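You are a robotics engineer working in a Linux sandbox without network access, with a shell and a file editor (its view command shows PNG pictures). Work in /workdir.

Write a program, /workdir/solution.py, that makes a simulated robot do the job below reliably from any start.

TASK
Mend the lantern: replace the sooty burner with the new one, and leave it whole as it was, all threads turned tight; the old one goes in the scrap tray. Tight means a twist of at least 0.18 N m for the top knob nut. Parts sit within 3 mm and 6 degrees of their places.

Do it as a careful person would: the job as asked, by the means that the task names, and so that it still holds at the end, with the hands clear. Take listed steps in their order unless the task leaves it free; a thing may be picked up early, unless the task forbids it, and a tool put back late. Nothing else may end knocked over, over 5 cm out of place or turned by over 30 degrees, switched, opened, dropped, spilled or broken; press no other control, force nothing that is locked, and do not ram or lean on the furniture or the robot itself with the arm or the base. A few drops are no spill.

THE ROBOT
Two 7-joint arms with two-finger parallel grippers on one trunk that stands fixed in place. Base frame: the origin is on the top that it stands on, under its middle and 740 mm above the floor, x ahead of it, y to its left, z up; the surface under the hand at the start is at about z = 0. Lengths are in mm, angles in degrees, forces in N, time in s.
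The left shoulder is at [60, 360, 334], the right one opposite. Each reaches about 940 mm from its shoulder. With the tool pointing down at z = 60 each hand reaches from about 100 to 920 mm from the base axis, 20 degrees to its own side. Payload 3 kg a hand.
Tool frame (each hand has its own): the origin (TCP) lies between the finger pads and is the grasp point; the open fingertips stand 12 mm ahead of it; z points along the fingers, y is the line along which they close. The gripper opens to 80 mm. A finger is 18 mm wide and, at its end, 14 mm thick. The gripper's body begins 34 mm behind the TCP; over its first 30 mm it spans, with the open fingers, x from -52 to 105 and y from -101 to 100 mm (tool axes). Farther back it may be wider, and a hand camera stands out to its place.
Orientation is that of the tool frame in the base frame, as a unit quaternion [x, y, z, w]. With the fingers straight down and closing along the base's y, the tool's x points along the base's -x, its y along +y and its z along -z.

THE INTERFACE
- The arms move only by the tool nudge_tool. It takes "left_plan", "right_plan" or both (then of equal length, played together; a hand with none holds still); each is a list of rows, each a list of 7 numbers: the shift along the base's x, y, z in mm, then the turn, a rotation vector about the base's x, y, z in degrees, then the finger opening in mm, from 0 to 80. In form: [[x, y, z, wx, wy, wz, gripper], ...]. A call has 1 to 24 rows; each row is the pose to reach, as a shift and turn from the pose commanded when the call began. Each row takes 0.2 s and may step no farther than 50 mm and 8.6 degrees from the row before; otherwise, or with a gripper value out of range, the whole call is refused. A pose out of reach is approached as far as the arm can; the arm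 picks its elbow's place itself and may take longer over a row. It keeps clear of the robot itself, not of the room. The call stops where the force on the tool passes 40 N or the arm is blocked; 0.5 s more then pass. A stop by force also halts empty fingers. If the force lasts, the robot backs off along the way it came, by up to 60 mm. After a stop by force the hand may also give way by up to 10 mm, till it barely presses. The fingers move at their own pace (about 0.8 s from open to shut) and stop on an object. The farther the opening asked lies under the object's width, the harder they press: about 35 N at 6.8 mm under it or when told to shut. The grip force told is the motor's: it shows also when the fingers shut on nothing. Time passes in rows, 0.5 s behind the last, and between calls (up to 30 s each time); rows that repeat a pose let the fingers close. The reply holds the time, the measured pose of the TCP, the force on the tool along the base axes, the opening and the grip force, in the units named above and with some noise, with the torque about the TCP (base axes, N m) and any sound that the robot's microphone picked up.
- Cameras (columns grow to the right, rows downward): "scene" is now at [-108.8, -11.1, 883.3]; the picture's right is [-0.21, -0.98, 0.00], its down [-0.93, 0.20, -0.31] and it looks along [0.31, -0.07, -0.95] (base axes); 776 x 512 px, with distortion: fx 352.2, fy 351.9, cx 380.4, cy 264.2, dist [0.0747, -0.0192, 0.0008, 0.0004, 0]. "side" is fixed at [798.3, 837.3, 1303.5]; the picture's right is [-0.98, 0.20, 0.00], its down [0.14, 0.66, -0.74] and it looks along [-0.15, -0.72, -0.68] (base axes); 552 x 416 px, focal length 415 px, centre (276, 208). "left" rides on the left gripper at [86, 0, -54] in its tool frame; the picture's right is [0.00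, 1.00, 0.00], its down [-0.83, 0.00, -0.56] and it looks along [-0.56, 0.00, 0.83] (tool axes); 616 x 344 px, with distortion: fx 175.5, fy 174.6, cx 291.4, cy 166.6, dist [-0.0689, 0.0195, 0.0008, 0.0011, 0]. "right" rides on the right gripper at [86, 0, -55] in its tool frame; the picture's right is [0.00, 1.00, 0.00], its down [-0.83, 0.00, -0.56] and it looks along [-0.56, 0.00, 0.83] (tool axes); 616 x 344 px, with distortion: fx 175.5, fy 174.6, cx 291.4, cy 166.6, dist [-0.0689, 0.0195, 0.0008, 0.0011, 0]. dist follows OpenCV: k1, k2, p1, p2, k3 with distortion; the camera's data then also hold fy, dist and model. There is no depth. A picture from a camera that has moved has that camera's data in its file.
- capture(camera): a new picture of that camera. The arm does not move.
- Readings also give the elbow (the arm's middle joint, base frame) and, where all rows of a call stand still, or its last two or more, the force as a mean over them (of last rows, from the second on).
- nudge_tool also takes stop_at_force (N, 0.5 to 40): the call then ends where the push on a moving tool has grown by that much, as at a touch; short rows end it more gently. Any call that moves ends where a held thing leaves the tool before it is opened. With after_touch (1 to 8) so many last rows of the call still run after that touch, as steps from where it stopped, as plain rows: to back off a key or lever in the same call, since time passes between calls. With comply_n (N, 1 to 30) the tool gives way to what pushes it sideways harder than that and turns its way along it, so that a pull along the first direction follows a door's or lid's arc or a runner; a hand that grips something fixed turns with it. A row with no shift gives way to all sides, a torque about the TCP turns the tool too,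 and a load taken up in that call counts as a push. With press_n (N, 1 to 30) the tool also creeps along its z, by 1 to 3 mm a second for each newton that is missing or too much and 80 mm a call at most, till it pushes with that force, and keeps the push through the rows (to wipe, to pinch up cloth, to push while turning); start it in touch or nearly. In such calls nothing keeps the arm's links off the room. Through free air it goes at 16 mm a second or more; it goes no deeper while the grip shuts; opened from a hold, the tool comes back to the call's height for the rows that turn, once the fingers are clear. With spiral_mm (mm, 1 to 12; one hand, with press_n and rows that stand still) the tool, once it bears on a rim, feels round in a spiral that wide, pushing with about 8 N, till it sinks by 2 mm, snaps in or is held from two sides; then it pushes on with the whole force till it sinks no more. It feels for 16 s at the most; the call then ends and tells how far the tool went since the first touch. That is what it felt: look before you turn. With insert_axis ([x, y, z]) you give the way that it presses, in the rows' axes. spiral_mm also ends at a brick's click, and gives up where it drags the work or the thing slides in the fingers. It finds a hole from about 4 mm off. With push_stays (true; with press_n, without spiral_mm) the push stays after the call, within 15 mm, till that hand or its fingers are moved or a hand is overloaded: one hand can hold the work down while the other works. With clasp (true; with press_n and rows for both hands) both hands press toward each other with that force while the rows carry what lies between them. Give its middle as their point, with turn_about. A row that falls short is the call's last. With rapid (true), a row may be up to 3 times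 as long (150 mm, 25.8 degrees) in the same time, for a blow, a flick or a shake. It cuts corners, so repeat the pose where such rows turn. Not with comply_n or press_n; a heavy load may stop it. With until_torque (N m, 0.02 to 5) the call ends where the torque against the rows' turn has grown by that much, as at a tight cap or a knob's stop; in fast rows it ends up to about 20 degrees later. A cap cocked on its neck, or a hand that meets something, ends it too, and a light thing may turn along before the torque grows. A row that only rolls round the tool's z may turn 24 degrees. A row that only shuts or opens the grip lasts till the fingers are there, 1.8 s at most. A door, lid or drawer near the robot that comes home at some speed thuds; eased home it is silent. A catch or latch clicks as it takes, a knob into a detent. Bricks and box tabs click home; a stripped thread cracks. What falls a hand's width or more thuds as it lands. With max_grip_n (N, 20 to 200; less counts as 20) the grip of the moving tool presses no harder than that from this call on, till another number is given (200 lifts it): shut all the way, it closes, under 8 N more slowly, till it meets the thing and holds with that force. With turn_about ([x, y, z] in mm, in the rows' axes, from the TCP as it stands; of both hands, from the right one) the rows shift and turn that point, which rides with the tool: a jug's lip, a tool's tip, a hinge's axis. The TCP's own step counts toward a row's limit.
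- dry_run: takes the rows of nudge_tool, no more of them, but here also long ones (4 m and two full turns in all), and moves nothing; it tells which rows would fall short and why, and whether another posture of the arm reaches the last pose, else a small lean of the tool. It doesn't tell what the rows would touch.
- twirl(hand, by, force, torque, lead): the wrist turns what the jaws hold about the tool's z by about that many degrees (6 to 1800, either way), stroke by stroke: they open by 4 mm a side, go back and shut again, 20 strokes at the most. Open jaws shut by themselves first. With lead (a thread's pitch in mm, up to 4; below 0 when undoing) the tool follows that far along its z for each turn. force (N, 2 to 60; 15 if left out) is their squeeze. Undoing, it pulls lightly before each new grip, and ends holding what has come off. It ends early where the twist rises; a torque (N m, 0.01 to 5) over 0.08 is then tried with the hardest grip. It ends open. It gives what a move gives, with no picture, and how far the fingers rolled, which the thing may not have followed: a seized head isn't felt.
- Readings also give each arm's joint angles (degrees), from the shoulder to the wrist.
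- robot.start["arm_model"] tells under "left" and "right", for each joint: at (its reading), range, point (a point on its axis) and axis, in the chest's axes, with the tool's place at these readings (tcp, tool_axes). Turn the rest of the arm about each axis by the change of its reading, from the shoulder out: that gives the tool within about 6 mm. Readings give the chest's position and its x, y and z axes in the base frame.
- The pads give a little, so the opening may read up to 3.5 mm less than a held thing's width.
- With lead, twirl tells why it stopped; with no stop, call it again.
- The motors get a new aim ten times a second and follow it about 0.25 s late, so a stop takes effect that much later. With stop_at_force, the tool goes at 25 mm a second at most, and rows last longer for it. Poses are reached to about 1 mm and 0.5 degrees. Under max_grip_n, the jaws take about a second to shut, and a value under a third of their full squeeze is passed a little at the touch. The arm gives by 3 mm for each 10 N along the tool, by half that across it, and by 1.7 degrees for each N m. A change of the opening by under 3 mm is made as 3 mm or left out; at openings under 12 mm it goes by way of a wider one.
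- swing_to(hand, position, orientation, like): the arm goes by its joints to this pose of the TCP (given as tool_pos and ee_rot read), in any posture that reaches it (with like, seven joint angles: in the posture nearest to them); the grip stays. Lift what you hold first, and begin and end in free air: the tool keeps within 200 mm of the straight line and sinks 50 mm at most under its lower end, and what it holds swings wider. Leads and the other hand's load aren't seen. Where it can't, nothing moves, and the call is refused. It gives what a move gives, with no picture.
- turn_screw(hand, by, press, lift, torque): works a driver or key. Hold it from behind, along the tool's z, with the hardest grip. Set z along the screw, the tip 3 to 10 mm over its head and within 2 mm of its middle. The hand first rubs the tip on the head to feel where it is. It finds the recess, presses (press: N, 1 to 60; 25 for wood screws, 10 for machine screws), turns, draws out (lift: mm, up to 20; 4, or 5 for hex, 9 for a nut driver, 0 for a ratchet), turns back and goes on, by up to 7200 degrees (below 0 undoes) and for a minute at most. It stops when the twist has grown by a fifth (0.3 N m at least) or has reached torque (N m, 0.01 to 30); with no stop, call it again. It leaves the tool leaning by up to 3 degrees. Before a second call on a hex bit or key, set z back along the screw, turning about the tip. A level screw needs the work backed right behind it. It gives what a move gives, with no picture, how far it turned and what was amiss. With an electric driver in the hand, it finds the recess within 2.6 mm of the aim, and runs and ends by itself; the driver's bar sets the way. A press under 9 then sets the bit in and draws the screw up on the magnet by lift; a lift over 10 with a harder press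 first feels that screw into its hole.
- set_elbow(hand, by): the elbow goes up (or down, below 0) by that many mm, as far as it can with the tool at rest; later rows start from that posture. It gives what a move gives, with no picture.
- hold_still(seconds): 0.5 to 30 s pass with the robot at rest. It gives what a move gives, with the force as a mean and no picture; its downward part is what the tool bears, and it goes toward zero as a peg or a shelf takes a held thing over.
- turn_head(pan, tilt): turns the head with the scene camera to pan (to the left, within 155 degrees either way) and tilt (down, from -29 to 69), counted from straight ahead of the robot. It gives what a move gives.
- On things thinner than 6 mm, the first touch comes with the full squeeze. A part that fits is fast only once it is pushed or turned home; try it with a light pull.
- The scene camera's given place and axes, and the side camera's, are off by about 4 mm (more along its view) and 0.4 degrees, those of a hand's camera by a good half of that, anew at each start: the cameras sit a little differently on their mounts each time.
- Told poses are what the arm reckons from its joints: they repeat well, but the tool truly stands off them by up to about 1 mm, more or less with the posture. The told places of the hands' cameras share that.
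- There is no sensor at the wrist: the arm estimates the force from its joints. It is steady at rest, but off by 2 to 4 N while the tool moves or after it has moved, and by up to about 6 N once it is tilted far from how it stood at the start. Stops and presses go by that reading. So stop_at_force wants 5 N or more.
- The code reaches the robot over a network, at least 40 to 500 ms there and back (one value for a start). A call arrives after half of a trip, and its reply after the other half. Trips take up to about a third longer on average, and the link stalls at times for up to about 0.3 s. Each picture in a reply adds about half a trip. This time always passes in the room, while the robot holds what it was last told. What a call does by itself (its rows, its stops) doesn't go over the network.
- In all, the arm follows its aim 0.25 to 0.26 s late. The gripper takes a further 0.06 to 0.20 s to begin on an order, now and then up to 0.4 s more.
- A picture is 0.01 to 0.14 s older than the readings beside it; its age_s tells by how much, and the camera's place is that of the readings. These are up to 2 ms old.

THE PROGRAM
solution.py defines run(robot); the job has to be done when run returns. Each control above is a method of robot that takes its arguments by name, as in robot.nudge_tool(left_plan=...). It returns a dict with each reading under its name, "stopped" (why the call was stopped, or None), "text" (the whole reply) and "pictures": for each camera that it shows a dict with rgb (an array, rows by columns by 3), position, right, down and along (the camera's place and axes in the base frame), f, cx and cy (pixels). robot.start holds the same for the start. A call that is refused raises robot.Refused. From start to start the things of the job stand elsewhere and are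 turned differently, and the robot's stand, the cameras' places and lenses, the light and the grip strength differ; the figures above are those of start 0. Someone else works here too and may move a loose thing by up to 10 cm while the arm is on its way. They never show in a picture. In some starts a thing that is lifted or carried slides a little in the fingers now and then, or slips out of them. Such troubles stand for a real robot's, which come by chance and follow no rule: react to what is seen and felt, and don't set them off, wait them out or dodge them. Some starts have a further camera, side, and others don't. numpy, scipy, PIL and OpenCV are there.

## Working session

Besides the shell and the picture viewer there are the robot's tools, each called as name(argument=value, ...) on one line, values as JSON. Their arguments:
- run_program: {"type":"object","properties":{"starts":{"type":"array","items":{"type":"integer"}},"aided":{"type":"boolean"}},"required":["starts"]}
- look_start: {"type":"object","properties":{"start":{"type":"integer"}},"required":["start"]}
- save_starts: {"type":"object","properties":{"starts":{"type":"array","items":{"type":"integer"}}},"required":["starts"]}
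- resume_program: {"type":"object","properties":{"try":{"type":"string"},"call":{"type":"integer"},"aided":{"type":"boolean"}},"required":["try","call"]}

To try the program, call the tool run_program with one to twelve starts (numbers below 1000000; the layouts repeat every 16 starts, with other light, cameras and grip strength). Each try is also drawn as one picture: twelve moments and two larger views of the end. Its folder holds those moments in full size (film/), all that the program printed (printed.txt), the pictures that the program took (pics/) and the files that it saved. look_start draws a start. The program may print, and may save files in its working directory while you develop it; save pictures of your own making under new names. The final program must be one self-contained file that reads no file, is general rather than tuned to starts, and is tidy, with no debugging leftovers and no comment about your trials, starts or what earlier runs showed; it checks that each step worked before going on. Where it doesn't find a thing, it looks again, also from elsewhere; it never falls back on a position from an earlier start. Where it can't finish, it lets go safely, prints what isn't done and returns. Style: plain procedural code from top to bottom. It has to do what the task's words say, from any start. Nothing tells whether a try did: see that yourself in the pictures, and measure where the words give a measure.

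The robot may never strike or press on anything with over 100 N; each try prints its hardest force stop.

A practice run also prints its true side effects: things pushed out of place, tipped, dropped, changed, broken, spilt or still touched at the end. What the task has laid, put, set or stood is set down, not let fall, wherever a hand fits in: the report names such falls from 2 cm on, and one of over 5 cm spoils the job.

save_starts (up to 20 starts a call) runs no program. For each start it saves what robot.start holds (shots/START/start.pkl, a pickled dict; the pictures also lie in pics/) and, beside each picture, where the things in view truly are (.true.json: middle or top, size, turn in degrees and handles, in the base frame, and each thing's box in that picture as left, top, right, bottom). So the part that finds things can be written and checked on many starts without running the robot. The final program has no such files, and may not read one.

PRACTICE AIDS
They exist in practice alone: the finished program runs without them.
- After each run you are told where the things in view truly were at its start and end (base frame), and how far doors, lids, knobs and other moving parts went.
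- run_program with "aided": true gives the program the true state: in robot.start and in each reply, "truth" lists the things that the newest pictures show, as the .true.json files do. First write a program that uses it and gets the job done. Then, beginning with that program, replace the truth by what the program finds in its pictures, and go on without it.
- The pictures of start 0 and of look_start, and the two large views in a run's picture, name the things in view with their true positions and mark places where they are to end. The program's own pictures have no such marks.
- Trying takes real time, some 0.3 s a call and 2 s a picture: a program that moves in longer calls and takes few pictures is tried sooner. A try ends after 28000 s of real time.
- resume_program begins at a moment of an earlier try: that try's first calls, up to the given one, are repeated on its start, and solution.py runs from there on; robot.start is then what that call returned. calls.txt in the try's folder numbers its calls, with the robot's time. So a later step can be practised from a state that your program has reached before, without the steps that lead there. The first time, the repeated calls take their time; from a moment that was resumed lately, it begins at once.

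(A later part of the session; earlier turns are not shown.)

run_program(starts=[600,612,613,614,615,624,628,630,634,640], aided=true)

```text
start 600: the program ran to its end; ended at 822 s after 492 calls; force stops 0; side effects: none; picture: runs/043_start600/film.png
truly, at the start (base frame, mm): hire lantern tank middle [21.0, -146.0, 99.0], turned -104.0 degrees; burner middle [238.0, -306.0, 21.0], turned -25.0 degrees; gauze mantle middle [22.0, -145.0, 117.0], turned -104.0 degrees; lantern globe middle [22.0, -145.0, 110.0], turned -104.0 degrees; heat shield middle [22.0, -145.0, 153.0], turned -104.0 degrees; lantern shade middle [22.0, -145.0, 175.0], turned -104.0 degrees; top knob nut middle [22.0, -145.0, 200.0], turned -104.0 degrees; sooty burner middle [22.0, -145.0, 87.0], turned -104.0 degrees; scrap tray top [244.0, 356.0, 4.0], turned -110.0 degrees; lantern leaflet middle [424.0, -21.0, 133.0], turned -97.0 degrees; spare part stand middle [241.0, -347.0, 11.0], turned -99.0 degrees; teal t-shirt middle [621.0, -416.0, 37.0], its own corners (two of the hem, then the upper outer ends) [[542.0, -420.0, 6.0], [614.0, -412.0, 6.0], [670.0, -514.0, 6.0], [566.0, -339.0, 6.0]], the middle of its top edge [705.0, -438.0, 10.0], 21% lying open; washing basket middle [618.0, -425.0, 40.0], turned -90.0 degrees
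truly, at the end (base frame, mm): hire lantern tank middle [19.0, -148.0, 99.0], turned -118.0 degrees; burner middle [20.0, -148.0, 87.0], turned -136.0 degrees; gauze mantle middle [20.0, -147.0, 117.0], turned -123.0 degrees; lantern globe middle [19.0, -148.0, 110.0], turned -118.0 degrees; heat shield middle [20.0, -147.0, 153.0], turned -125.0 degrees; lantern shade middle [19.0, -147.0, 175.0], turned -115.0 degrees; top knob nut middle [20.0, -147.0, 200.0], turned -10.0 degrees; sooty burner middle [255.0, 358.0, 16.0], turned -95.0 degrees; scrap tray top [244.0, 356.0, 4.0], turned -110.0 degrees; spare part stand middle [241.0, -347.0, 11.0], turned -99.0 degrees; lantern leaflet middle [424.0, -21.0, 133.0], turned -97.0 degrees
cpu 50 Missed('shield') | The lantern is mended. twist 0.3

start 612: the program ran to its end; ended at 1348 s after 695 calls; force stops 0; side effects: none; picture: runs/043_start612/film.png
truly, at the start (base frame, mm): hire lantern tank middle [83.0, -134.0, 99.0], turned -77.0 degrees; burner middle [247.0, -391.0, 21.0], turned 113.0 degrees; lantern shade middle [83.0, -133.0, 175.0], turned -77.0 degrees; top knob nut middle [83.0, -133.0, 200.0], turned -77.0 degrees; sooty burner middle [83.0, -133.0, 87.0], turned -77.0 degrees; scrap tray top [230.0, 352.0, 4.0], turned -126.0 degrees; teal t-shirt middle [621.0, -416.0, 37.0], its own corners (two of the hem, then the upper outer ends) [[542.0, -420.0, 6.0], [614.0, -412.0, 6.0], [670.0, -514.0, 6.0], [566.0, -339.0, 6.0]], the middle of its top edge [705.0, -438.0, 10.0], 21% lying open; washing basket middle [618.0, -425.0, 40.0], turned -90.0 degrees; lantern leaflet middle [345.0, -25.0, 133.0], turned -86.0 degrees
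truly, at the end (base frame, mm): hire lantern tank middle [83.0, -137.0, 99.0], turned -85.0 degrees; burner middle [83.0, -137.0, 87.0], turned 37.0 degrees; lantern shade middle [83.0, -136.0, 175.0], turned -87.0 degrees; top knob nut middle [83.0, -136.0, 200.0], turned 28.0 degrees; sooty burner middle [239.0, 351.0, 16.0], turned -55.0 degrees; scrap tray top [230.0, 352.0, 4.0], turned -126.0 degrees; lantern leaflet middle [345.0, -25.0, 133.0], turned -86.0 degrees; spare part stand middle [239.0, -350.0, 11.0], turned -76.0 degrees
cpu 142 Dropped('burner') | Dropped('burner') | Blocked('the left') | Dropped('burner') | Dropped('burner') | The lantern is mended. twist 0.3

start 613: the program ran to its end; ended at 1013 s after 499 calls; force stops 0; side effects: none; picture: runs/043_start613/film.png
truly, at the start (base frame, mm): hire lantern tank middle [81.0, -149.0, 99.0], turned -59.0 degrees; burner middle [245.0, -383.0, 21.0], turned -30.0 degrees; lantern globe middle [80.0, -148.0, 110.0], turned -59.0 degrees; lantern shade middle [80.0, -148.0, 175.0], turned -59.0 degrees; top knob nut middle [80.0, -148.0, 200.0], turned -59.0 degrees; sooty burner middle [80.0, -148.0, 87.0], turned -59.0 degrees; scrap tray top [209.0, 228.0, 4.0], turned -110.0 degrees; lantern leaflet middle [370.0, -116.0, 133.0], turned -77.0 degrees
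truly, at the end (base frame, mm): hire lantern tank middle [80.0, -150.0, 99.0], turned -62.0 degrees; lantern shade middle [80.0, -148.0, 175.0], turned -43.0 degrees; top knob nut middle [79.0, -149.0, 200.0], turned -69.0 degrees; sooty burner middle [225.0, 238.0, 16.0], turned -56.0 degrees; scrap tray top [209.0, 228.0, 4.0], turned -110.0 degrees; lantern leaflet middle [370.0, -116.0, 133.0], turned -77.0 degrees
cpu 49 Dropped('shade') | The lantern is mended. twist 0.29

start 614: the program ran to its end; ended at 1169 s after 645 calls; force stops 0; side effects: none; picture: runs/043_start614/film.png
truly, at the start (base frame, mm): hire lantern tank middle [82.0, -199.0, 99.0], turned -91.0 degrees; burner middle [248.0, -355.0, 21.0], turned 147.0 degrees; lantern shade middle [82.0, -198.0, 175.0], turned -91.0 degrees; top knob nut middle [82.0, -198.0, 200.0], turned -91.0 degrees; scrap tray top [257.0, 272.0, 4.0], turned -104.0 degrees; lantern leaflet middle [409.0, -74.0, 133.0], turned -99.0 degrees; teal t-shirt middle [621.0, -466.0, 37.0], its own corners (two of the hem, then the upper outer ends) [[542.0, -470.0, 6.0], [614.0, -462.0, 6.0], [670.0, -564.0, 6.0], [566.0, -389.0, 6.0]], the middle of its top edge [705.0, -488.0, 10.0], 21% lying open; washing basket middle [618.0, -475.0, 40.0], turned -90.0 degrees
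truly, at the end (base frame, mm): hire lantern tank middle [81.0, -201.0, 99.0], turned -94.0 degrees; lantern shade middle [81.0, -200.0, 175.0], turned -91.0 degrees; top knob nut middle [81.0, -201.0, 200.0], turned 3.0 degrees; spare part stand middle [213.0, -398.0, 11.0], turned -85.0 degrees; lantern leaflet middle [409.0, -74.0, 133.0], turned -99.0 degrees
cpu 46 Missed('chimney') | The lantern is mended. twist 0.32

start 615: the program ran to its end; ended at 96 s after 44 calls; force stops 0; side effects: none; picture: runs/043_start615/film.png
truly, at the start (base frame, mm): hire lantern tank middle [204.0, 44.0, 99.0], turned -130.0 degrees; burner middle [175.0, -282.0, 12.0], turned 107.0 degrees; gauze mantle middle [205.0, 44.0, 117.0], turned -130.0 degrees; lantern globe middle [205.0, 44.0, 110.0], turned -130.0 degrees; lantern shade middle [205.0, 44.0, 175.0], turned -130.0 degrees; top knob nut middle [205.0, 44.0, 200.0], turned -130.0 degrees; sooty burner middle [205.0, 44.0, 87.0], turned -130.0 degrees; scrap tray top [240.0, 319.0, 4.0], turned -90.0 degrees; lantern leaflet middle [454.0, 15.0, 133.0], turned -79.0 degrees
truly, at the end (base frame, mm): hire lantern tank middle [204.0, 44.0, 99.0], turned -130.0 degrees; burner middle [120.0, -179.0, 12.0], turned 53.0 degrees; gauze mantle middle [205.0, 44.0, 117.0], turned -130.0 degrees; lantern globe middle [205.0, 44.0, 110.0], turned -130.0 degrees; lantern shade middle [205.0, 44.0, 175.0], turned -130.0 degrees; top knob nut middle [205.0, 44.0, 200.0], turned -130.0 degrees; scrap tray top [240.0, 319.0, 4.0], turned -90.0 degrees
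cpu 20 Stopped: the left arm found no way to its resting place | Not done: the old burner is not in the scrap tray; the burner is not o twist 0

start 624: the program ran to its end; ended at 1356 s after 658 calls; force stops 0; side effects: none; picture: runs/043_start624/film.png
truly, at the start (base frame, mm): hire lantern tank middle [92.0, -191.0, 99.0], turned -157.0 degrees; burner middle [127.0, -545.0, 18.0], turned -15.0 degrees; lantern globe middle [93.0, -190.0, 110.0], turned -157.0 degrees; lantern shade middle [93.0, -190.0, 175.0], turned -157.0 degrees; top knob nut middle [93.0, -190.0, 200.0], turned -157.0 degrees; sooty burner middle [93.0, -190.0, 87.0], turned -157.0 degrees; scrap tray top [184.0, 220.0, 4.0], turned -54.0 degrees; lantern leaflet middle [328.0, -175.0, 133.0], turned -98.0 degrees
truly, at the end (base frame, mm): hire lantern tank middle [92.0, -193.0, 99.0], turned -167.0 degrees; burner middle [92.0, -193.0, 87.0], turned 139.0 degrees; lantern shade middle [92.0, -194.0, 175.0], turned -168.0 degrees; top knob nut middle [92.0, -193.0, 200.0], turned -55.0 degrees; sooty burner middle [198.0, 209.0, 16.0], turned 72.0 degrees; scrap tray top [184.0, 220.0, 4.0], turned -54.0 degrees; lantern leaflet middle [328.0, -175.0, 133.0], turned -98.0 degrees; spare part stand middle [171.0, -490.0, 11.0], turned -103.0 degrees
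cpu 56 Dropped('burner') | Missed('shield') | Missed('shield') | Missed('rod') | The lantern is mended. twist 0.29

start 628: the program ran to its end; ended at 830 s after 457 calls; force stops 0; side effects: none; picture: runs/043_start628/film.png
truly, at the start (base frame, mm): hire lantern tank middle [83.0, -134.0, 99.0], turned -77.0 degrees; burner middle [247.0, -391.0, 21.0], turned 113.0 degrees; gauze mantle middle [83.0, -133.0, 117.0], turned -77.0 degrees; lantern globe middle [83.0, -133.0, 110.0], turned -77.0 degrees; heat shield middle [83.0, -133.0, 153.0], turned -77.0 degrees; lantern shade middle [83.0, -133.0, 175.0], turned -77.0 degrees; top knob nut middle [83.0, -133.0, 200.0], turned -77.0 degrees; sooty burner middle [83.0, -133.0, 87.0], turned -77.0 degrees; scrap tray top [230.0, 352.0, 4.0], turned -126.0 degrees; teal t-shirt middle [621.0, -416.0, 37.0], its own corners (two of the hem, then the upper outer ends) [[542.0, -420.0, 6.0], [614.0, -412.0, 6.0], [670.0, -514.0, 6.0], [566.0, -339.0, 6.0]], the middle of its top edge [705.0, -438.0, 10.0], 21% lying open; lantern leaflet middle [345.0, -25.0, 133.0], turned -86.0 degrees; washing basket middle [618.0, -425.0, 40.0], turned -90.0 degrees
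truly, at the end (base frame, mm): hire lantern tank middle [84.0, -138.0, 99.0], turned -89.0 degrees; burner middle [84.0, -138.0, 87.0], turned -56.0 degrees; gauze mantle middle [84.0, -138.0, 117.0], turned -69.0 degrees; lantern globe middle [85.0, -138.0, 110.0], turned -90.0 degrees; heat shield middle [84.0, -137.0, 153.0], turned -85.0 degrees; lantern shade middle [84.0, -137.0, 175.0], turned -85.0 degrees; top knob nut middle [84.0, -137.0, 200.0], turned 18.0 degrees; sooty burner middle [239.0, 352.0, 16.0], turned -52.0 degrees; scrap tray top [230.0, 352.0, 4.0], turned -126.0 degrees; lantern leaflet middle [345.0, -25.0, 133.0], turned -86.0 degrees; spare part stand middle [238.0, -350.0, 11.0], turned -76.0 degrees
cpu 47 The lantern is mended. twist 0.29

start 630: the program ran to its end; ended at 1225 s after 808 calls; force stops 0; side effects: lp tank is still touched; picture: runs/043_start630/film.png
truly, at the start (base frame, mm): hire lantern tank middle [82.0, -199.0, 99.0], turned -91.0 degrees; burner middle [248.0, -355.0, 21.0], turned 147.0 degrees; lantern shade middle [82.0, -198.0, 175.0], turned -91.0 degrees; top knob nut middle [82.0, -198.0, 200.0], turned -91.0 degrees; sooty burner middle [82.0, -198.0, 87.0], turned -91.0 degrees; scrap tray top [257.0, 272.0, 4.0], turned -104.0 degrees; lantern leaflet middle [409.0, -74.0, 133.0], turned -99.0 degrees; teal t-shirt middle [621.0, -466.0, 37.0], its own corners (two of the hem, then the upper outer ends) [[542.0, -470.0, 6.0], [614.0, -462.0, 6.0], [670.0, -564.0, 6.0], [566.0, -389.0, 6.0]], the middle of its top edge [705.0, -488.0, 10.0], 21% lying open; washing basket middle [618.0, -475.0, 40.0], turned -90.0 degrees
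truly, at the end (base frame, mm): hire lantern tank middle [84.0, -208.0, 99.0], turned -91.0 degrees; burner middle [84.0, -208.0, 87.0], turned -148.0 degrees; lantern shade middle [83.0, -207.0, 175.0], turned -88.0 degrees; top knob nut middle [84.0, -207.0, 200.0], turned 21.0 degrees; sooty burner middle [263.0, 271.0, 16.0], turned -133.0 degrees; scrap tray top [257.0, 272.0, 4.0], turned -104.0 degrees; lantern leaflet middle [409.0, -74.0, 133.0], turned -99.0 degrees; spare part stand middle [213.0, -399.0, 11.0], turned -85.0 degrees
cpu 56 Dropped('globe') | Dropped('shield') | The lantern is mended. twist 0.36

start 634: the program ran to its end; ended at 1115 s after 677 calls; force stops 0; side effects: none; picture: runs/043_start634/film.png
truly, at the start (base frame, mm): hire lantern tank middle [87.0, -199.0, 99.0], turned -74.0 degrees; burner middle [195.0, -335.0, 21.0], turned -146.0 degrees; lantern shade middle [87.0, -198.0, 175.0], turned -74.0 degrees; top knob nut middle [87.0, -198.0, 200.0], turned -74.0 degrees; scrap tray top [225.0, 337.0, 4.0], turned -105.0 degrees; spare part stand middle [231.0, -336.0, 11.0], turned -102.0 degrees; lantern leaflet middle [376.0, 14.0, 133.0], turned -91.0 degrees; teal t-shirt middle [621.0, -416.0, 37.0], its own corners (two of the hem, then the upper outer ends) [[542.0, -420.0, 6.0], [614.0, -412.0, 6.0], [670.0, -514.0, 6.0], [566.0, -339.0, 6.0]], the middle of its top edge [705.0, -438.0, 10.0], 21% lying open; washing basket middle [618.0, -425.0, 40.0], turned -90.0 degrees
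truly, at the end (base frame, mm): hire lantern tank middle [86.0, -205.0, 99.0], turned -80.0 degrees; lantern shade middle [85.0, -204.0, 175.0], turned 178.0 degrees; top knob nut middle [86.0, -204.0, 200.0], turned 50.0 degrees; sooty burner middle [233.0, 339.0, 16.0], turned -115.0 degrees; scrap tray top [225.0, 337.0, 4.0], turned -105.0 degrees; spare part stand middle [231.0, -336.0, 11.0], turned -102.0 degrees; lantern leaflet middle [376.0, 14.0, 133.0], turned -91.0 degrees
cpu 43 The lantern is mended. twist 0.3

start 640: the program ran to its end; ended at 931 s after 539 calls; force stops 1, the hardest at 44 N; side effects: none; picture: runs/043_start640/film.png
truly, at the start (base frame, mm): hire lantern tank middle [92.0, -191.0, 99.0], turned -157.0 degrees; burner middle [127.0, -545.0, 18.0], turned -15.0 degrees; lantern shade middle [93.0, -190.0, 175.0], turned -157.0 degrees; top knob nut middle [93.0, -190.0, 200.0], turned -157.0 degrees; sooty burner middle [93.0, -190.0, 87.0], turned -157.0 degrees; scrap tray top [184.0, 220.0, 4.0], turned -54.0 degrees; teal t-shirt middle [571.0, -566.0, 37.0], its own corners (two of the hem, then the upper outer ends) [[492.0, -570.0, 6.0], [564.0, -562.0, 6.0], [620.0, -664.0, 6.0], [516.0, -489.0, 6.0]], the middle of its top edge [655.0, -588.0, 10.0], 21% lying open; washing basket middle [568.0, -575.0, 40.0], turned -90.0 degrees; lantern leaflet middle [328.0, -175.0, 133.0], turned -98.0 degrees; spare part stand middle [171.0, -493.0, 11.0], turned -103.0 degrees
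truly, at the end (base frame, mm): hire lantern tank middle [91.0, -191.0, 99.0], turned -164.0 degrees; burner middle [90.0, -191.0, 87.0], turned 137.0 degrees; lantern shade middle [91.0, -191.0, 175.0], turned -152.0 degrees; top knob nut middle [91.0, -191.0, 200.0], turned -48.0 degrees; sooty burner middle [197.0, 210.0, 16.0], turned 71.0 degrees; scrap tray top [184.0, 220.0, 4.0], turned -54.0 degrees; lantern leaflet middle [328.0, -175.0, 133.0], turned -98.0 degrees
cpu 47 The lantern is mended. twist 0.28
```

```bash
cd /workdir; tail -32 runs/043_start615/log.txt | cut -c1-200; echo ======; grep -n -i -B6 -A4 -E "force.*(4[0-9]|passed)|blocked" runs/043_start640/log.txt | cut -c1-200 | head -50
```

```text
  #18 t45 nudge l n5 [ 177.9 -282.1  161.3] h-125 t53 g57.9 F[-2 -1  1] Tz0.01 q[ 21  46  61 120  54   8  64]  
  #19 t49 nudge l n2 [ 177.6 -282.3   78.1] h-125 t53 g57.9 F[-1 -1  0] Tz-0.01 q[ 23  60  59 116  53   2  56] {'stop_': 12} 
    SIGHT left burner reach 18  ok 0.76 [ 175.6 -282.5    0. ] [0. 0.] err [ 0.6 -0.5  0. ] T 0
  #21 t51 nudge l n2 [ 178.3 -279.5   78.1] h-125 t53 g57.9 F[-2 -2  0] Tz-0.02 q[ 22  60  59 116  53   2  55]  
  #22 t53 nudge l n2 [ 178.4 -279.3   42.5] h-125 t53 g57.9 F[-2  0  2] Tz0.23 q[ 23  65  58 114  52   0  52] {'stop_': 12} 
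  #23 t54 nudge l n1 [ 177.6 -279.3   37.3] h-125 t53 g57.9 F[-2 -1  1] Tz0.13 q[ 23  66  58 113  51   0  51]  
  #24 t56 nudge l n4 [ 178.  -280.1   22.7] h-125 t53 g57.9 F[-3  0  2] Tz0.18 q[ 24  69  58 112  51  -1  50]  ['touch']
  #25 t57 nudge l n1 [ 178.5 -280.2   22.7] h-125 t53 g57.9 F[-2  0  1] Tz0.18 q[ 24  69  58 112  51  -1  50]  ['touch']
  #26 t58 nudge l n1 [ 178.  -280.2   23.2] h-125 t53 g32.3 F[-1  0  2] Tz0.10 q[ 24  68  57 112  51   0  51]  
  #27 t60 nudge l n3 [ 178.  -279.3   62. ] h-125 t53 g32.3 F[-3  1 -1] Tz0.21 q[ 23  62  58 115  52   2  54]  
> park burner
  #29 t65 nudge l n17 [ 123.5 -179.5  161.3] h-180 t53 g32.3 F[0 0 0] Tz0.26 q[ 19  40  54 118  21  58  58]  
  #30 t69 nudge l n2 [ 123.9 -179.3   78. ] h-180 t53 g32.3 F[-1 -1  1] Tz-0.09 q[ 25  49  48 115  18  52  54] {'stop_': 12} 
  #31 t71 nudge l n2 [ 123.5 -179.2   33.6] h-180 t53 g32.3 F[-1  0  0] Tz0.06 q[ 27  55  45 113  15  49  53] {'stop_': 12} 
  #32 t73 nudge l n3 [ 123.6 -179.2   29.2] h-180 t53 g32.3 F[-1  0  0] Tz0.13 q[ 27  55  44 113  15  49  53]  
  #33 t75 nudge l n13 [ 123.9 -179.5   23.3] h-180 t53 g32.6 F[-1 -1  1] Tz0.01 q[ 28  56  44 112  15  49  53]  ['touch']
  #34 t76 nudge l n3 [ 124.  -179.5   23.3] h-180 t53 g32.6 F[-1 -1  1] Tz-0.04 q[ 28  56  44 112  15  49  53]  ['touch']
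  #35 t77 nudge l n1 [ 124.  -179.5   23.2] h-180 t53 g44.5 F[-1 -1  1] Tz-0.04 q[ 28  56  44 112  15  49  53]  
  #36 t78 nudge l n2 [ 124.  -179.1   73.3] h-180 t53 g44.5 F[-1  0  0] Tz-0.07 q[ 25  50  48 116  17  51  54]  
    SIGHT left burner reach 18  ok 0.83 [ 120.6 -179.8    0. ] [0. 0.] err [ 0.6 -0.8  0. ] T 0
> reserve
> rest left
  #38 t85 nudge l n7 [ 123.9 -179.   329.6] h-180 t53 g44.5 F[-1  0  0] Tz-0.16 q[  7  22  68 113  31  75  63]  
  #39 t88 swing l n0 [533.8 -92.6 718.2] h150 t-34 g44.5 F[-2  0  1] Tz-0.06 q[-37   9  83  78  15  58  22]  
  #40 t90 swing l n0 [ 497.3  161.6 1098.8] h165 t-98 g44.5 F[-1  0  3] Tz-0.15 q[-66  -1  89  43  -7  40 -18]  
  #41 t92 swing l n0 [ 497.6  161.5 1098.5] h165 t-98 g44.5 F[-1  0  3] Tz-0.09 q[-66  -2  89  43  -7  40 -18]  
  #42 t94 swing l n0 [ 497.6  161.6 1098.5] h165 t-98 g44.5 F[-1  0  3] Tz-0.07 q[-66  -2  89  43  -7  40 -18]  
  #43 t95 swing l n0 [ 497.6  161.6 1098.5] h165 t-98 g44.5 F[-1  0  3] Tz-0.08 q[-66  -2  89  43  -7  40 -18]  
Stopped: the left arm found no way to its resting place
> let_go_safely
  #44 t96 nudge l n1 [ 497.6  161.6 1098.5] h165 t-98 g68.5 F[-1  0  3] Tz-0.07 q[-66  -2  89  43  -7  40 -18]  
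Not done: the old burner is not in the scrap tray; the burner is not on the lantern
======
458-    HELD shade [ -3.4  -0.9 -33. ] 0.91 err [ 0.8 -0.4 -0.2]
459-    SIGHT left lantern reach 18  ok 0.39 [  92.4 -188.8    0. ] [0. 0.] err [-0.5  0.8  0. ] T 0
460-  #409 t702 nudge l n4 [  95.5 -188.   247.4] h-165 t30 g36.5 F[1 3 2] Tz0.14 q[124  10 -47 125  46  57  64]  
461-  #410 t702 nudge l n1 [  96.1 -187.8  235.2] h-165 t30 g36.5 F[0 3 2] Tz0.15 q[124  11 -46 125  48  57  62]  
462-  #411 t705 nudge l n10 [  96.  -188.4  217.1] h-165 t30 g36.5 F[1 0 2] Tz0.11 q[122  14 -45 125  50  56  60]  
463-  #412 t706 nudge l n4 [  96.3 -188.3  209.6] h-165 t30 g36.5 F[1 1 1] Tz0.10 q[122  14 -44 125  51  56  59]  ['touch']
464:  #413 t724 nudge l n2 [  95.8 -187.4  193. ] h-165 t30 g36.5 F[2 0 2] Tz0.08 q[118  16 -40 126  53  54  57] {'press': 5, 'spira': 3} ['the left tool went since the first touch: [-0.6, 0.8, -0.2]'
465-  #414 t725 nudge l n1 [  95.8 -187.4  192.9] h-165 t30 g63.6 F[1 2 2] Tz0.05 q[118  16 -40 126  53  54  57]  
466-  #415 t726 nudge l n3 [  95.6 -187.5  248.3] h-165 t30 g63.6 F[1 3 0] Tz0.12 q[119   8 -41 125  44  56  65]  
467-> take nut
468-  #417 t729 nudge l n8 [179.8 -61.1 160.2] h-165 t0 g52.5 F[ 1 -1  2] Tz0.07 q[114  -1 -40 149  -1  31  90]  
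```

```bash
cd /workdir; cat src/p3_move.py src/p2_plan.py; cat dev/hooks.py
```

```text
# ---------------------------------------------------------------- moving


def note(world, reply):
    world['reply'] = reply
    for hand in SIDE:
        world['joints'][hand] = np.array(reply[hand + '_joint angles'], float)
    return reply


def tool(world, hand):
    """The measured place and axes of a tool."""
    reply = world['reply']
    return np.array(reply[hand + '_tool_pos'], float), Rotation.from_quat(reply[hand + '_ee_rot']).as_matrix()


def aim_here(world, hand):
    """Take the measured pose as the commanded one, as the robot does after a stop."""
    place, axes = world['aim'][hand] = tool(world, hand)
    heading, tilt = np.degrees(np.arctan2([axes[0, 1], axes[2, 0]], [-axes[1, 1], -axes[2, 2]]))
    world['pose'][hand] = np.array([*place, heading, tilt])


def aim_at(world, pose):
    """Note the pose that the working hand has been told."""
    world['pose'][world['hand']], world['aim'][world['hand']] = pose, (pose[:3], tool_axes(pose))


def nudge(world, rows, **options):
    plan = {world['hand'] + '_plan': np.array(rows, float).tolist()}
    return note(world, world['robot'].nudge_tool(**plan, **options))


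def rows_to(world, poses):
    """The rows that take the working hand through the poses."""
    place, axes = world['aim'][world['hand']]
    turns = Rotation.from_matrix(tool_axes(poses) @ axes.T).as_rotvec(degrees=True)
    for i in range(1, len(turns)):
        if np.linalg.norm(turns[i] - turns[i - 1]) > 180:
            turns[i] *= 1 - 360 / np.linalg.norm(turns[i])
    return np.column_stack([poses[:, :3] - place, turns, np.full(len(poses), world['gap'][world['hand']])])


def check_held(world):
    """Raise Dropped if the part that the hand should hold has left it."""
    name, hand, reply = world['held'], world['hand'], world['reply']
    if name and (reply[hand + '_finger_gap'] < world['gap'][hand] + 3 or 'left the tool' in reply['text']):
        world['held'] = None
        raise Dropped(name)


def is_level(world):
    """Whether the working hand is in a pose from which it can glide; a swing may leave it rolled or far up."""
    return np.abs(tool_axes(here(world)) - world['aim'][world['hand']][1]).max() < 0.06 and here(world)[2] < 700


def glide(world, path, mm=45, **options):
    """Move the working hand through the poses; gives False if it was stopped or held back.

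    Among the things on the table, and wherever there is little room, the hand goes down slowly and stops at a touch.
    """
    if not is_level(world):
        return False
    hand = world['hand']
    path = np.vstack([world['pose'][hand], path])
    path[1:, 3] += path[0, 3] + wrapped(path[1, 3] - path[0, 3]) - path[1, 3]
    legs = [between(a, b, mm) for a, b in zip(path, path[1:]) if not np.allclose(a, b, atol=0.05)]
    poses = np.vstack([np.vstack([leg, leg[-1:]]) for leg in legs])[:-1] if legs else path[-1:]
    low = min(path[:, 2].max() - 5, TRAVEL_HEIGHT - 5 if world['tight'] else LOW_HEIGHT)
    slow = np.logical_or.accumulate((poses[:, 2] < low) & (np.diff(poses[:, 2], prepend=path[0, 2]) < 0))
    while len(poses):
        later = (np.abs(poses[:24, 3:] - world['pose'][hand][3:]).sum(1) > 95) | (slow[:24] != slow[0])
        count = later.argmax() if later.any() else len(later)
        touch = {'stop_at_force': 12} if slow[0] else {}
        reply = nudge(world, rows_to(world, poses[:count]), **{**touch, **options})
        last, poses, slow = poses[count - 1], poses[count:], slow[count:]
        aim_at(world, last)
        stopped = reply['stopped'] or 'out of reach' in reply['text']
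        if stopped or np.linalg.norm(tool(world, hand)[0] - last[:3]) > 6:
            aim_here(world, hand)
            check_held(world)
            return False
    check_held(world)
    return True


def here(world, **changes):
    """The commanded pose of the working hand with some of x, y, z, heading and tilt changed."""
    pose = world['pose'][world['hand']].copy()
    for i, key in enumerate(('x', 'y', 'z', 'heading', 'tilt')):
        pose[i] = changes.get(key, pose[i])
    return pose


def set_gap(world, gap, **options):
    """Open or shut the fingers and give the opening that they reach."""
    world['gap'][world['hand']] = gap
    nudge(world, [[0, 0, 0, 0, 0, 0, gap]], **options)
    return world['reply'][world['hand'] + '_finger_gap']


def swing(world, hand, way):
    """Swing through the postures in stretches that are nearly straight; gives False if the robot refuses."""
    for goal in way:
        start = world['joints'][hand]
        for count in (1, 2, 3, 4):
            tcp = link_frames(hand, np.linspace(start, goal, 2 * count + 1))[1][:, 8]
            sag = np.minimum(tcp[:-1:2, 2], tcp[2::2, 2]) - tcp[1::2, 2]
            if np.linalg.norm(tcp[1::2] - (tcp[:-1:2] + tcp[2::2]) / 2, axis=1).max() < 130 and sag.max() < 25:
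                break
        for q in np.linspace(start, goal, count + 1)[1:]:
            axes, origins = link_frames(hand, q[None])
            try:
                reply = note(world, world['robot'].swing_to(
                    hand=hand, position=origins[0, 8].tolist(), like=q.tolist(),
                    orientation=Rotation.from_matrix(axes[0, 8]).as_quat().tolist()))
            except world['robot'].Refused:
                world['refused'][hand] += [q, (q + world['joints'][hand]) / 2]
                return False
            aim_here(world, hand)
            check_held(world)
            if reply['stopped'] or np.abs(world['joints'][hand] - q).max() > 25:
                return False
    return True


def open_gap(part):
    return min(80, part['width'] + 24)


def load_of(world):
    """The finger opening to allow for, and the radius and hang of the held part."""
    part = PARTS.get(world['held'])
    if part:
        return open_gap(part), (part['radius'], part['grip'])
    return world['gap'][world['hand']], None


def rise(world):
    """Bring the working hand up to where it may swing."""
    x, y, z, heading, tilt = here(world)
    if z < SWING_HEIGHT - 20:
        dx, dy, turn = (axis.ravel() for axis in np.meshgrid([0, 70, -70], [0, 70, -70], [0, 20, -20]))
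        chains = visits(x + dx, y + dy, [(0, SWING_HEIGHT, tilt)], heading + turn)
        ways = straight_ways(world, world['hand'], chains, np.hypot(dx, dy) / 40, *load_of(world))
        glide(world, ways[0][2] if ways and ways[0][1] > 0 else [here(world, z=max(z, TRAVEL_HEIGHT))])


def rest(world, hand):
    """Put an arm in its resting posture, well above the work."""
    world['hand'] = hand
    for _ in range(4):
        q = world['joints'][hand]
        if np.abs(q - REST[hand]).max() < 12:
            return
        rise(world)
        swing(world, hand, joint_way(world, hand, REST[hand][None], 0, *load_of(world)))
    raise Trouble('the %s arm found no way to its resting place' % hand)


def use(world, hand):
    if hand != world['hand']:
        rest(world, world['hand'])
        world['hand'] = hand


def reachable(world, path):
    """Ask the robot whether the arm would get through the path."""
    path = np.vstack([here(world), path])
    poses = np.vstack([between(a, b, 1000, 80) for a, b in zip(path, path[1:])])
    reply = world['robot'].dry_run(**{world['hand'] + '_plan': rows_to(world, poses[:24]).tolist()})
    return 'fall short' not in reply['text']


def alike(chains, pose):
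    """Which of the chains begin near the pose."""
    change = chains[:, 0] - pose
    return (np.abs(change[:, :3]).max(1) < 18) & (np.abs(wrapped(change[:, 3:])).max(1) < 18)


def visit(world, chains, costs=0):
    """Take the working hand to the first pose of the best of the chains; gives that chain.

    Once the hand has been held back, it feels its way down.
    """
    hand, (gap, load), needed, wary = world['hand'], load_of(world), AMPLE, any(world['doubt'].values())
    chains, costs = promising(world, hand, chains, costs, gap)
    for attempt in range(6 if len(chains) else 0):
        ways = straight_ways(world, hand, chains, costs, gap, load) if is_level(world) else []
        score, room = ways[0][:2] if ways else (-99, -99)
        if room < needed or score < AMPLE - 5 - costs.min():
            rooms, numbers = high_postures(world, hand, chains, costs, gap, load)[1:]
            better = len(rooms) and attempt < 2 and min(rooms[0], 2 * AMPLE) - costs[numbers[0]] > score + 5
        else:
            better = False
        way = None if better else next((way for way in ways[:4] if reachable(world, way[2])), None)
        if way:
            world['tight'], path = wary or way[1] < 0, way[2]
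            if glide(world, path[:3]):
                path[:, 3] += here(world)[3] - path[2, 3]
                return path[2:]
            glide(world, [here(world, z=max(here(world)[2], TRAVEL_HEIGHT))], 20)
            costs, wary = costs + 20 * alike(chains, path[2]), True
            continue
        if ways and not better and attempt:
            world['refused'][hand].append(world['joints'][hand])
            costs = costs + 10 * alike(chains, ways[0][2][2])
        rise(world)
        high, rooms, numbers = high_postures(world, hand, chains, costs, gap, load)
        if len(high):
            swing(world, hand, joint_way(world, hand, high, costs[numbers] - rooms, gap, load))
        needed = 0
    raise Blocked('the %s arm found no clear way' % hand)


def room_for(world, hand, chains, costs, gap):
    """How much room a hand has for the best few of the chains, with the other arm at rest."""
    chains, costs = promising(world, hand, chains, costs, gap)
    rooms = high_postures(dict(world, joints=REST), hand, chains, costs, gap, None)[1] if len(chains) else []
    return np.sort(np.append(rooms, [SCANT - 20] * 3))[-3:].mean()


def best_hand(world, gap, *errands):
    """The hand with the most room for all the errands (chains and costs), and that room.

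    The hand at work is kept if it has enough.
    """
    rooms = {}
    for hand in (world['hand'], OTHER[world['hand']]):
        room = min(room_for(world, hand, *errand, gap) for errand in errands)
        rooms[hand] = room - 3 * (hand != world['hand']) - world['doubt'][hand]
        if rooms[hand] >= AMPLE:
            break
    hand = max(rooms, key=rooms.get)
    return hand, rooms[hand]
# ---------------------------------------------------------------- planning

AMPLE, SCANT = 6, -5  # room beyond the safety margins
DOUBT = 12  # how much less room a hand is trusted to have, each time that it has found no way
LOW_HEIGHT, TRAVEL_HEIGHT, SWING_HEIGHT = 125, 245, 330
HEADINGS = np.arange(-180, 180, 5.)


def at_height(poses, z):
    poses = np.array(poses, float)
    poses[..., 2] = z
    return poses


def visits(x, y, steps, headings=HEADINGS):
    """A chain of poses for each place and heading (n, k, 5); a step is (distance back, z, tilt)."""
    back, z, tilt = np.array(steps, float).T
    x, y, headings = (np.reshape(values, (-1, 1)) for values in (x, y, headings))
    x, y = x - back * np.cos(np.radians(headings)), y - back * np.sin(np.radians(headings))
    return np.stack(np.broadcast_arrays(x, y, z, headings, tilt), -1)


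def promising(world, hand, chains, costs, gap):
    """The chains, with their costs, that leave room for the hand and the wrist at their lowest pose."""
    poses = chains[:, chains[0, :, 2].argmin()] if len(chains) else np.zeros((0, 5))
    axes, finger = tool_axes(poses), FINGER + [0, gap / 2, 0, 0]
    balls = np.vstack([BALLS[BALL_LINK == 8], finger, finger * [1, -1, 1, 1], [[0, 0, -132, 55], [0, 0, -200, 55]]])
    centres = poses[:, None, :3] + balls[:, :3] @ axes.transpose(0, 2, 1)
    blocks = np.vstack(list(world['blocks'].values()))
    handled = np.hypot(poses[:, :1] - blocks[:, 0], poses[:, 1:2] - blocks[:, 1]) < 12
    apart = np.where(handled[:, None], 99, block_distances(centres, blocks)).min(2)
    body = np.vstack([MAST + [0, 0, 0, 13], COLUMNS])
    room = (np.minimum(apart, (distances(centres, body[:, :3]) - body[:, 3]).min(2)) - balls[:, 3] - 5).min(1)
    reach = np.linalg.norm(centres[:, -1] - [60, 360 * SIDE[hand], 334], axis=1)
    keep = (room > SCANT) & (reach > 170) & (reach < 790)
    return chains[keep], (costs + np.maximum(2 * AMPLE - room, 0) / 2 + np.maximum(300 - reach, 0) / 40)[keep]


def straight_ways(world, hand, chains, costs, gap, load):
    """Ways up, across and through a chain that keep the arm's posture: (score, slack, path), best first."""
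    start, q, found = world['pose'][hand], world['joints'][hand][None], []
    chains = chains.copy()
    turns = wrapped(chains[:, 0, 3] - start[3])
    chains[..., 3] += (start[3] + turns - chains[:, 0, 3])[:, None]
    costs = costs + np.abs(turns) / 40
    for level, extra in ((max(TRAVEL_HEIGHT, 215 + (load[1] if load else 0)), 0), (380, 2)):
        up = at_height(start, max(level, start[2]))
        risen = q
        for pose in between(start, up):
            risen = track(hand, risen, pose[None], 3)[0]
        if extra and slack(world, hand, risen, gap, load)[0] < 0:
            break
        for batch in np.split(np.argsort(costs)[:1400], [12, 90, 300, 700]):
            if len(batch) == 0 or (found and found[0][0] >= 1.5 * AMPLE - costs[batch[0]] - extra):
                break
            above = at_height(chains[batch, :1], np.maximum(level, chains[batch, :1, 2]))
            paths = np.concatenate([np.broadcast_to(up, above.shape), above, chains[batch]], 1)
            least = follow(world, hand, np.tile(risen, (len(batch), 1)), paths, gap, load)[1]
            found += [(min(room, 2 * AMPLE) - cost - extra, room, path)
                      for room, cost, path in zip(least, costs[batch], paths) if room > SCANT]
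            found.sort(key=lambda way: -way[0])
    return found


def swing_slack(world, hand, q, gap, load):
    """The slack of postures that a swing passes, where the TCP has to stay high."""
    heights = link_frames(hand, np.vstack([world['joints'][hand], q]))[1][:, 8, 2]
    return np.minimum(slack(world, hand, q, gap, load), (heights[1:] - min(270, heights[0] - 25)) / 2)


def shun(world, hand, q):
    """The price of postures near those at which the robot has refused to go on."""
    return 10 * (distances(q, np.reshape(world['refused'][hand], (-1, 7))) < 30).sum(1)


def joint_way(world, hand, goals, prices, gap, load):
    """The postures on the cheapest clear way in joint space to one of the goals; none if there is no way."""
    dice, ends = world['dice'], np.vstack([world['joints'][hand], goals, REST[hand]])
    vias = ends[0] + (ends[dice.integers(len(ends), size=900)] - ends[0]) * dice.uniform(size=(900, 1))
    vias += dice.normal(0, [32, 28, 32, 28, 20, 20, 20], vias.shape)
    nodes = np.vstack([ends, vias[swing_slack(world, hand, vias, gap, load) > 4 * AMPLE][:120]])
    weights, checked = distances(nodes, nodes) / 70 + 1, set()
    for _ in range(500):
        totals, before = dijkstra(weights, indices=0, return_predecessors=True)
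        way = [1 + np.argmin(totals[1:1 + len(goals)] + prices)]
        while way[0] > 0:
            way.insert(0, before[way[0]])
        if way[0] < 0:
            break
        if checked >= set(zip(way, way[1:])):
            return nodes[way[1:]]
        for i, j in set(zip(way, way[1:])) - checked:
            q = np.linspace(nodes[i], nodes[j], 2 + int(np.abs(nodes[j] - nodes[i]).max() / 6))[1:]
            rooms = swing_slack(world, hand, q, gap, load)
            enough = min(2 * AMPLE, rooms[-1], slack(world, hand, nodes[i][None], gap, load)[0])
            if rooms.min() < min(0, enough - 2):
                weights[i, j] = np.inf
            elif len(checked) < 200:
                weights[i, j] += max(enough - rooms.min(), 0) + shun(world, hand, q[len(q) // 2:]).max()
            checked.add((i, j))
    return []


def high_postures(world, hand, chains, costs, gap, load, tries=120):
    """Postures above the chains from which they can be played: postures, slack and chain numbers, best first."""
    numbers = np.argsort(costs + world['dice'].uniform(0, 2, len(costs)))[:tries]
    bottom = chains[0, :, 2].argmin()
    q = postures(hand, chains[numbers, bottom])
    numbers = np.repeat(numbers, len(SWIVELS))
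    least = np.minimum(slack(world, hand, q, gap, load), track(hand, q, chains[numbers, bottom], 1)[1])
    keep = np.argsort(costs[numbers] - np.minimum(least, 3 * AMPLE))[:150]
    back = chains[numbers[keep], bottom::-1]
    back = np.concatenate([back, at_height(back[:, -1:], np.maximum(back[:, -1:, 2], SWING_HEIGHT))], 1)
    q, room = follow(world, hand, q[keep], back, gap, load)
    least, numbers = np.minimum(least[keep], room).clip(max=3 * AMPLE) - shun(world, hand, q), numbers[keep]
    best = np.argsort(costs[numbers] - least)[:40]
    best = best[least[best] > SCANT]
    return q[best], least[best], numbers[best]

# ================================================================ development only: logging
import pickle, time, sys, traceback
np.set_printoptions(precision=1, suppress=True, linewidth=200)
LOG = {'shots': [], 'truth': {}, 'calls': 0}
def SAVE(world, camera, label, reply):
    picture = dict(reply['pictures'][camera]); picture['rgb'] = cv2.imencode('.png', picture['rgb'])[1]
    LOG['shots'].append({'label': label, 'camera': camera, 'picture': picture, 'truth': reply.get('truth'), 'call': LOG['calls'],
        'reply': {k: v for k, v in world['reply'].items() if k not in ('pictures', 'truth')}, 'held': world['held'], 'stack': list(world['stack']),
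        'where': {k: v.copy() for k, v in world['where'].items() if k in world['blocks']}, 'stance': dict(world['stance'])})
class Logged:
    def __init__(self, robot): self.robot, self.start, self.Refused = robot, robot.start, robot.Refused
    def __getattr__(self, name):
        def call(**kw):
            LOG['calls'] += 1
            try: r = getattr(self.robot, name)(**kw)
            except self.Refused as e:
                print('  #%d %s REFUSED %s' % (LOG['calls'], name, e), np.array(kw.get('position', 0)), np.round(kw.get('like', 0))); LOG['calls'] -= 1; raise
            if name == 'capture':
                LOG['T'] = {t['name']: t for t in r.get('truth') or []}
                if r['pictures']: SAVE(LOG['world'], kw['camera'], LOG['op'], r)
            h = kw.get('hand') or ('left' if 'left_plan' in kw else 'right' if 'right_plan' in kw else LOG.get('h', 'left')); LOG['h'] = h
            opts = {k: v for k, v in kw.items() if k in ('press_n', 'until_torque', 'spiral_mm') or (k, v) == ('stop_at_force', 12)}; opts = {k[:5]: v for k, v in opts.items()}
            if name == 'dry_run':
                if 'short' in r['text']: print('  #%d dry:' % LOG['calls'], r['text'][:200])
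            elif 'time_s' in r and h + '_tool_pos' in r:
                A = Rotation.from_quat(r[h + '_ee_rot']).as_matrix(); hd, tl = np.degrees(np.arctan2([A[0, 1], A[2, 0]], [-A[1, 1], -A[2, 2]]))
                extra = ['touch' if 'as much as was asked' in l else l[:110] for l in r['text'].split('\n') if not l.startswith(('stops so far', 'left_', 'right_', 'chest', 'head', 'time_s', 'left joints', 'right joints', 'truth')) and l]
                print('  #%d t%.0f %s %s n%d %s h%.0f t%.0f g%.1f F%s Tz%.2f q%s' % (LOG['calls'], r['time_s'], name[:5], h[0], len(kw.get(h + '_plan', [])), np.array(r[h + '_tool_pos']), hd, tl,
                      r[h + '_finger_gap'], np.round(r[h + '_wrist_force']).astype(int), r[h + '_torque'][2], np.round(r[h + '_joint angles']).astype(int)), opts or '', extra or '')
            for t in r.get('truth', []) or []:
                if t['name'] not in [*TRUE_ALL.values(), 'washing basket']: continue
                if t['name'] == 'scrap tray': t = dict(t, centre=[*t.get('centre', t.get('top'))[:2], 4], tilt=0)
                c = np.array(t.get('centre', t.get('top'))); old = LOG['truth'].get(t['name']); held = LOG['world']['held']
                if old is not None and (np.abs(c - old[0]).max() > 3.5 or abs(t.get('tilt', 0) - old[1]) > 2) and not (held and TRUE_NAMES[held] == t['name']):
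                    print('      TRUTH', t['name'], old[0], '->', c, 'tilt', t.get('tilt'), 'yaw', t['yaw']); old = None
                if old is None or (held and TRUE_NAMES[held] == t['name']): LOG['truth'][t['name']] = (c, t.get('tilt', 0))
            return r
        return call
TRUE_NAMES = {'nut': 'top knob nut', 'shade': 'lantern shade', 'chimney': 'slotted chimney', 'shield': 'heat shield', 'globe': 'lantern globe',
        'mantle': 'gauze mantle', 'sooty burner': 'sooty burner', 'burner': 'burner'}
def traced(f):
    def g(world, *a, **k):
        LOG['op'] = ' '.join([f.__name__] + [str(x) for x in a if isinstance(x, (str, int))]); print('>', LOG['op']); return f(world, *a, **k)
    return g
for _n in ('take', 'park', 'thread', 'scrap', 'relay', 'reserve', 'unscrew', 'seat_nut', 'screw_on', 'rest', 'survey', 'search', 'find_loose', 'pick_fallen', 'inspect', 'pick_anyhow', 'finish', 'let_go_safely'): globals()[_n] = traced(globals()[_n])
TRUE_ALL = dict(TRUE_NAMES, lantern='hire lantern tank', tray='scrap tray', leaflet='lantern leaflet', stand='spare part stand')
_spot, _sight, _look, _settle = spot, sight, look, settle
def settle(*a, **k):
    r = _settle(*a, **k); LOG['score'] = r[1]; return r
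def spot(*a, **k):
    r = _spot(*a, **k); LOG['score'] = r[1]; return r
def true_place(name):
    t = LOG.get('T', {}).get(TRUE_ALL[name])
    if t is None: return None
    c = np.array(t.get('centre', t.get('top')), float); a = np.radians(t['yaw'])
    return np.array([*(c[:2] - (name == 'lantern') * np.array([np.cos(a), np.sin(a)])), c[2] - PARTS[name]['height'] / 2 if name in PARTS else 0])
def sight(world, view, name, centre, reach, fallen=False):
    r = _sight(world, view, name, centre, reach, fallen); p = true_place(name)
    print('    SIGHT', view.get('camera'), name, 'reach', reach, 'F' * bool(fallen), 'ok' if r else 'NO', '%.2f' % LOG.get('score', 1), *([world['where'][name], np.array(world['stance'][name], float)] if r else []),
          *(['err', world['where'][name] - p] if r and p is not None else ['true', p]), 'T', (LOG.get('T', {}).get(TRUE_ALL[name]) or {}).get('tilt')); return r
_fit = best_fit
def best_fit(world, view, name, centre, reach, loose=False):
    r = _fit(world, view, name, centre, reach, loose); LOG['score'] = r[1]
    if sys._getframe(1).f_code.co_name == 'search': print('    FIT', view.get('camera'), name, '%.2f' % r[1], r[0], 'true', true_place(name))
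    return r
def look(world, camera):
    v = _look(world, camera)
    if world['held'] and camera == world['hand']:
        p = true_place(world['held']); o = world['offset']
        print('    HELD', world['held'], o, '%.2f' % LOG.get('score', 1), *(['err', o + v['tcp'] - p] if p is not None and o is not None and 'tcp' in v else []))
    return v
_inspect = inspect
def inspect(world, name):
    _inspect(world, name); p = true_place(name); t = LOG.get('T', {}).get(TRUE_ALL[name]) or {}
    print('    INSPECT', name, world['where'][name], np.array(world['stance'][name], float), 'err', None if p is None else world['where'][name] - p, 'T', t.get('tilt'), t.get('yaw'))
_release = release
def release(world):
    v = _release(world); T = {t['name']: t['yaw'] for t in world['reply'].get('truth') or []}
    print('twist %.2f' % v, 'tank', T.get('hire lantern tank'), 'rel', wrapped(T.get('hire lantern tank', 0) - T.get('top knob nut', 0))); return v
_next = next_step
def next_step(world):
    try: _next(world)
    except Missed as m: print('SETBACK', repr(m)); raise
_begin, _run = begin, run
def begin(robot):
    LOG['world'] = _begin(robot); return LOG['world']
def run(robot):
    import contextlib
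    LOG.update(shots=[], truth={}, calls=0, op='', T={t['name']: t for t in robot.start.get('truth') or []}); t0 = time.process_time()
    with open('log.txt', 'w', buffering=1) as f, contextlib.redirect_stdout(f if type(robot).__name__ != 'Mock' else sys.stdout):
        try: _run(Logged(robot))
        except Exception as e: traceback.print_exc(file=sys.stdout); print('CRASH', repr(e)[:80])
    print('cpu', round(time.process_time() - t0), ' | '.join(l.strip()[:70] for l in open('log.txt') if l.startswith(('SETBACK', 'Not done', 'CRASH', 'Stopped', 'The l'))).replace('SETBACK ', '').replace(' arm found no clear way', '')[:330], 'twist', round(LOG['world'].get('twist', -1), 2))
    pickle.dump(LOG['shots'], open('shots.pkl', 'wb'))
```

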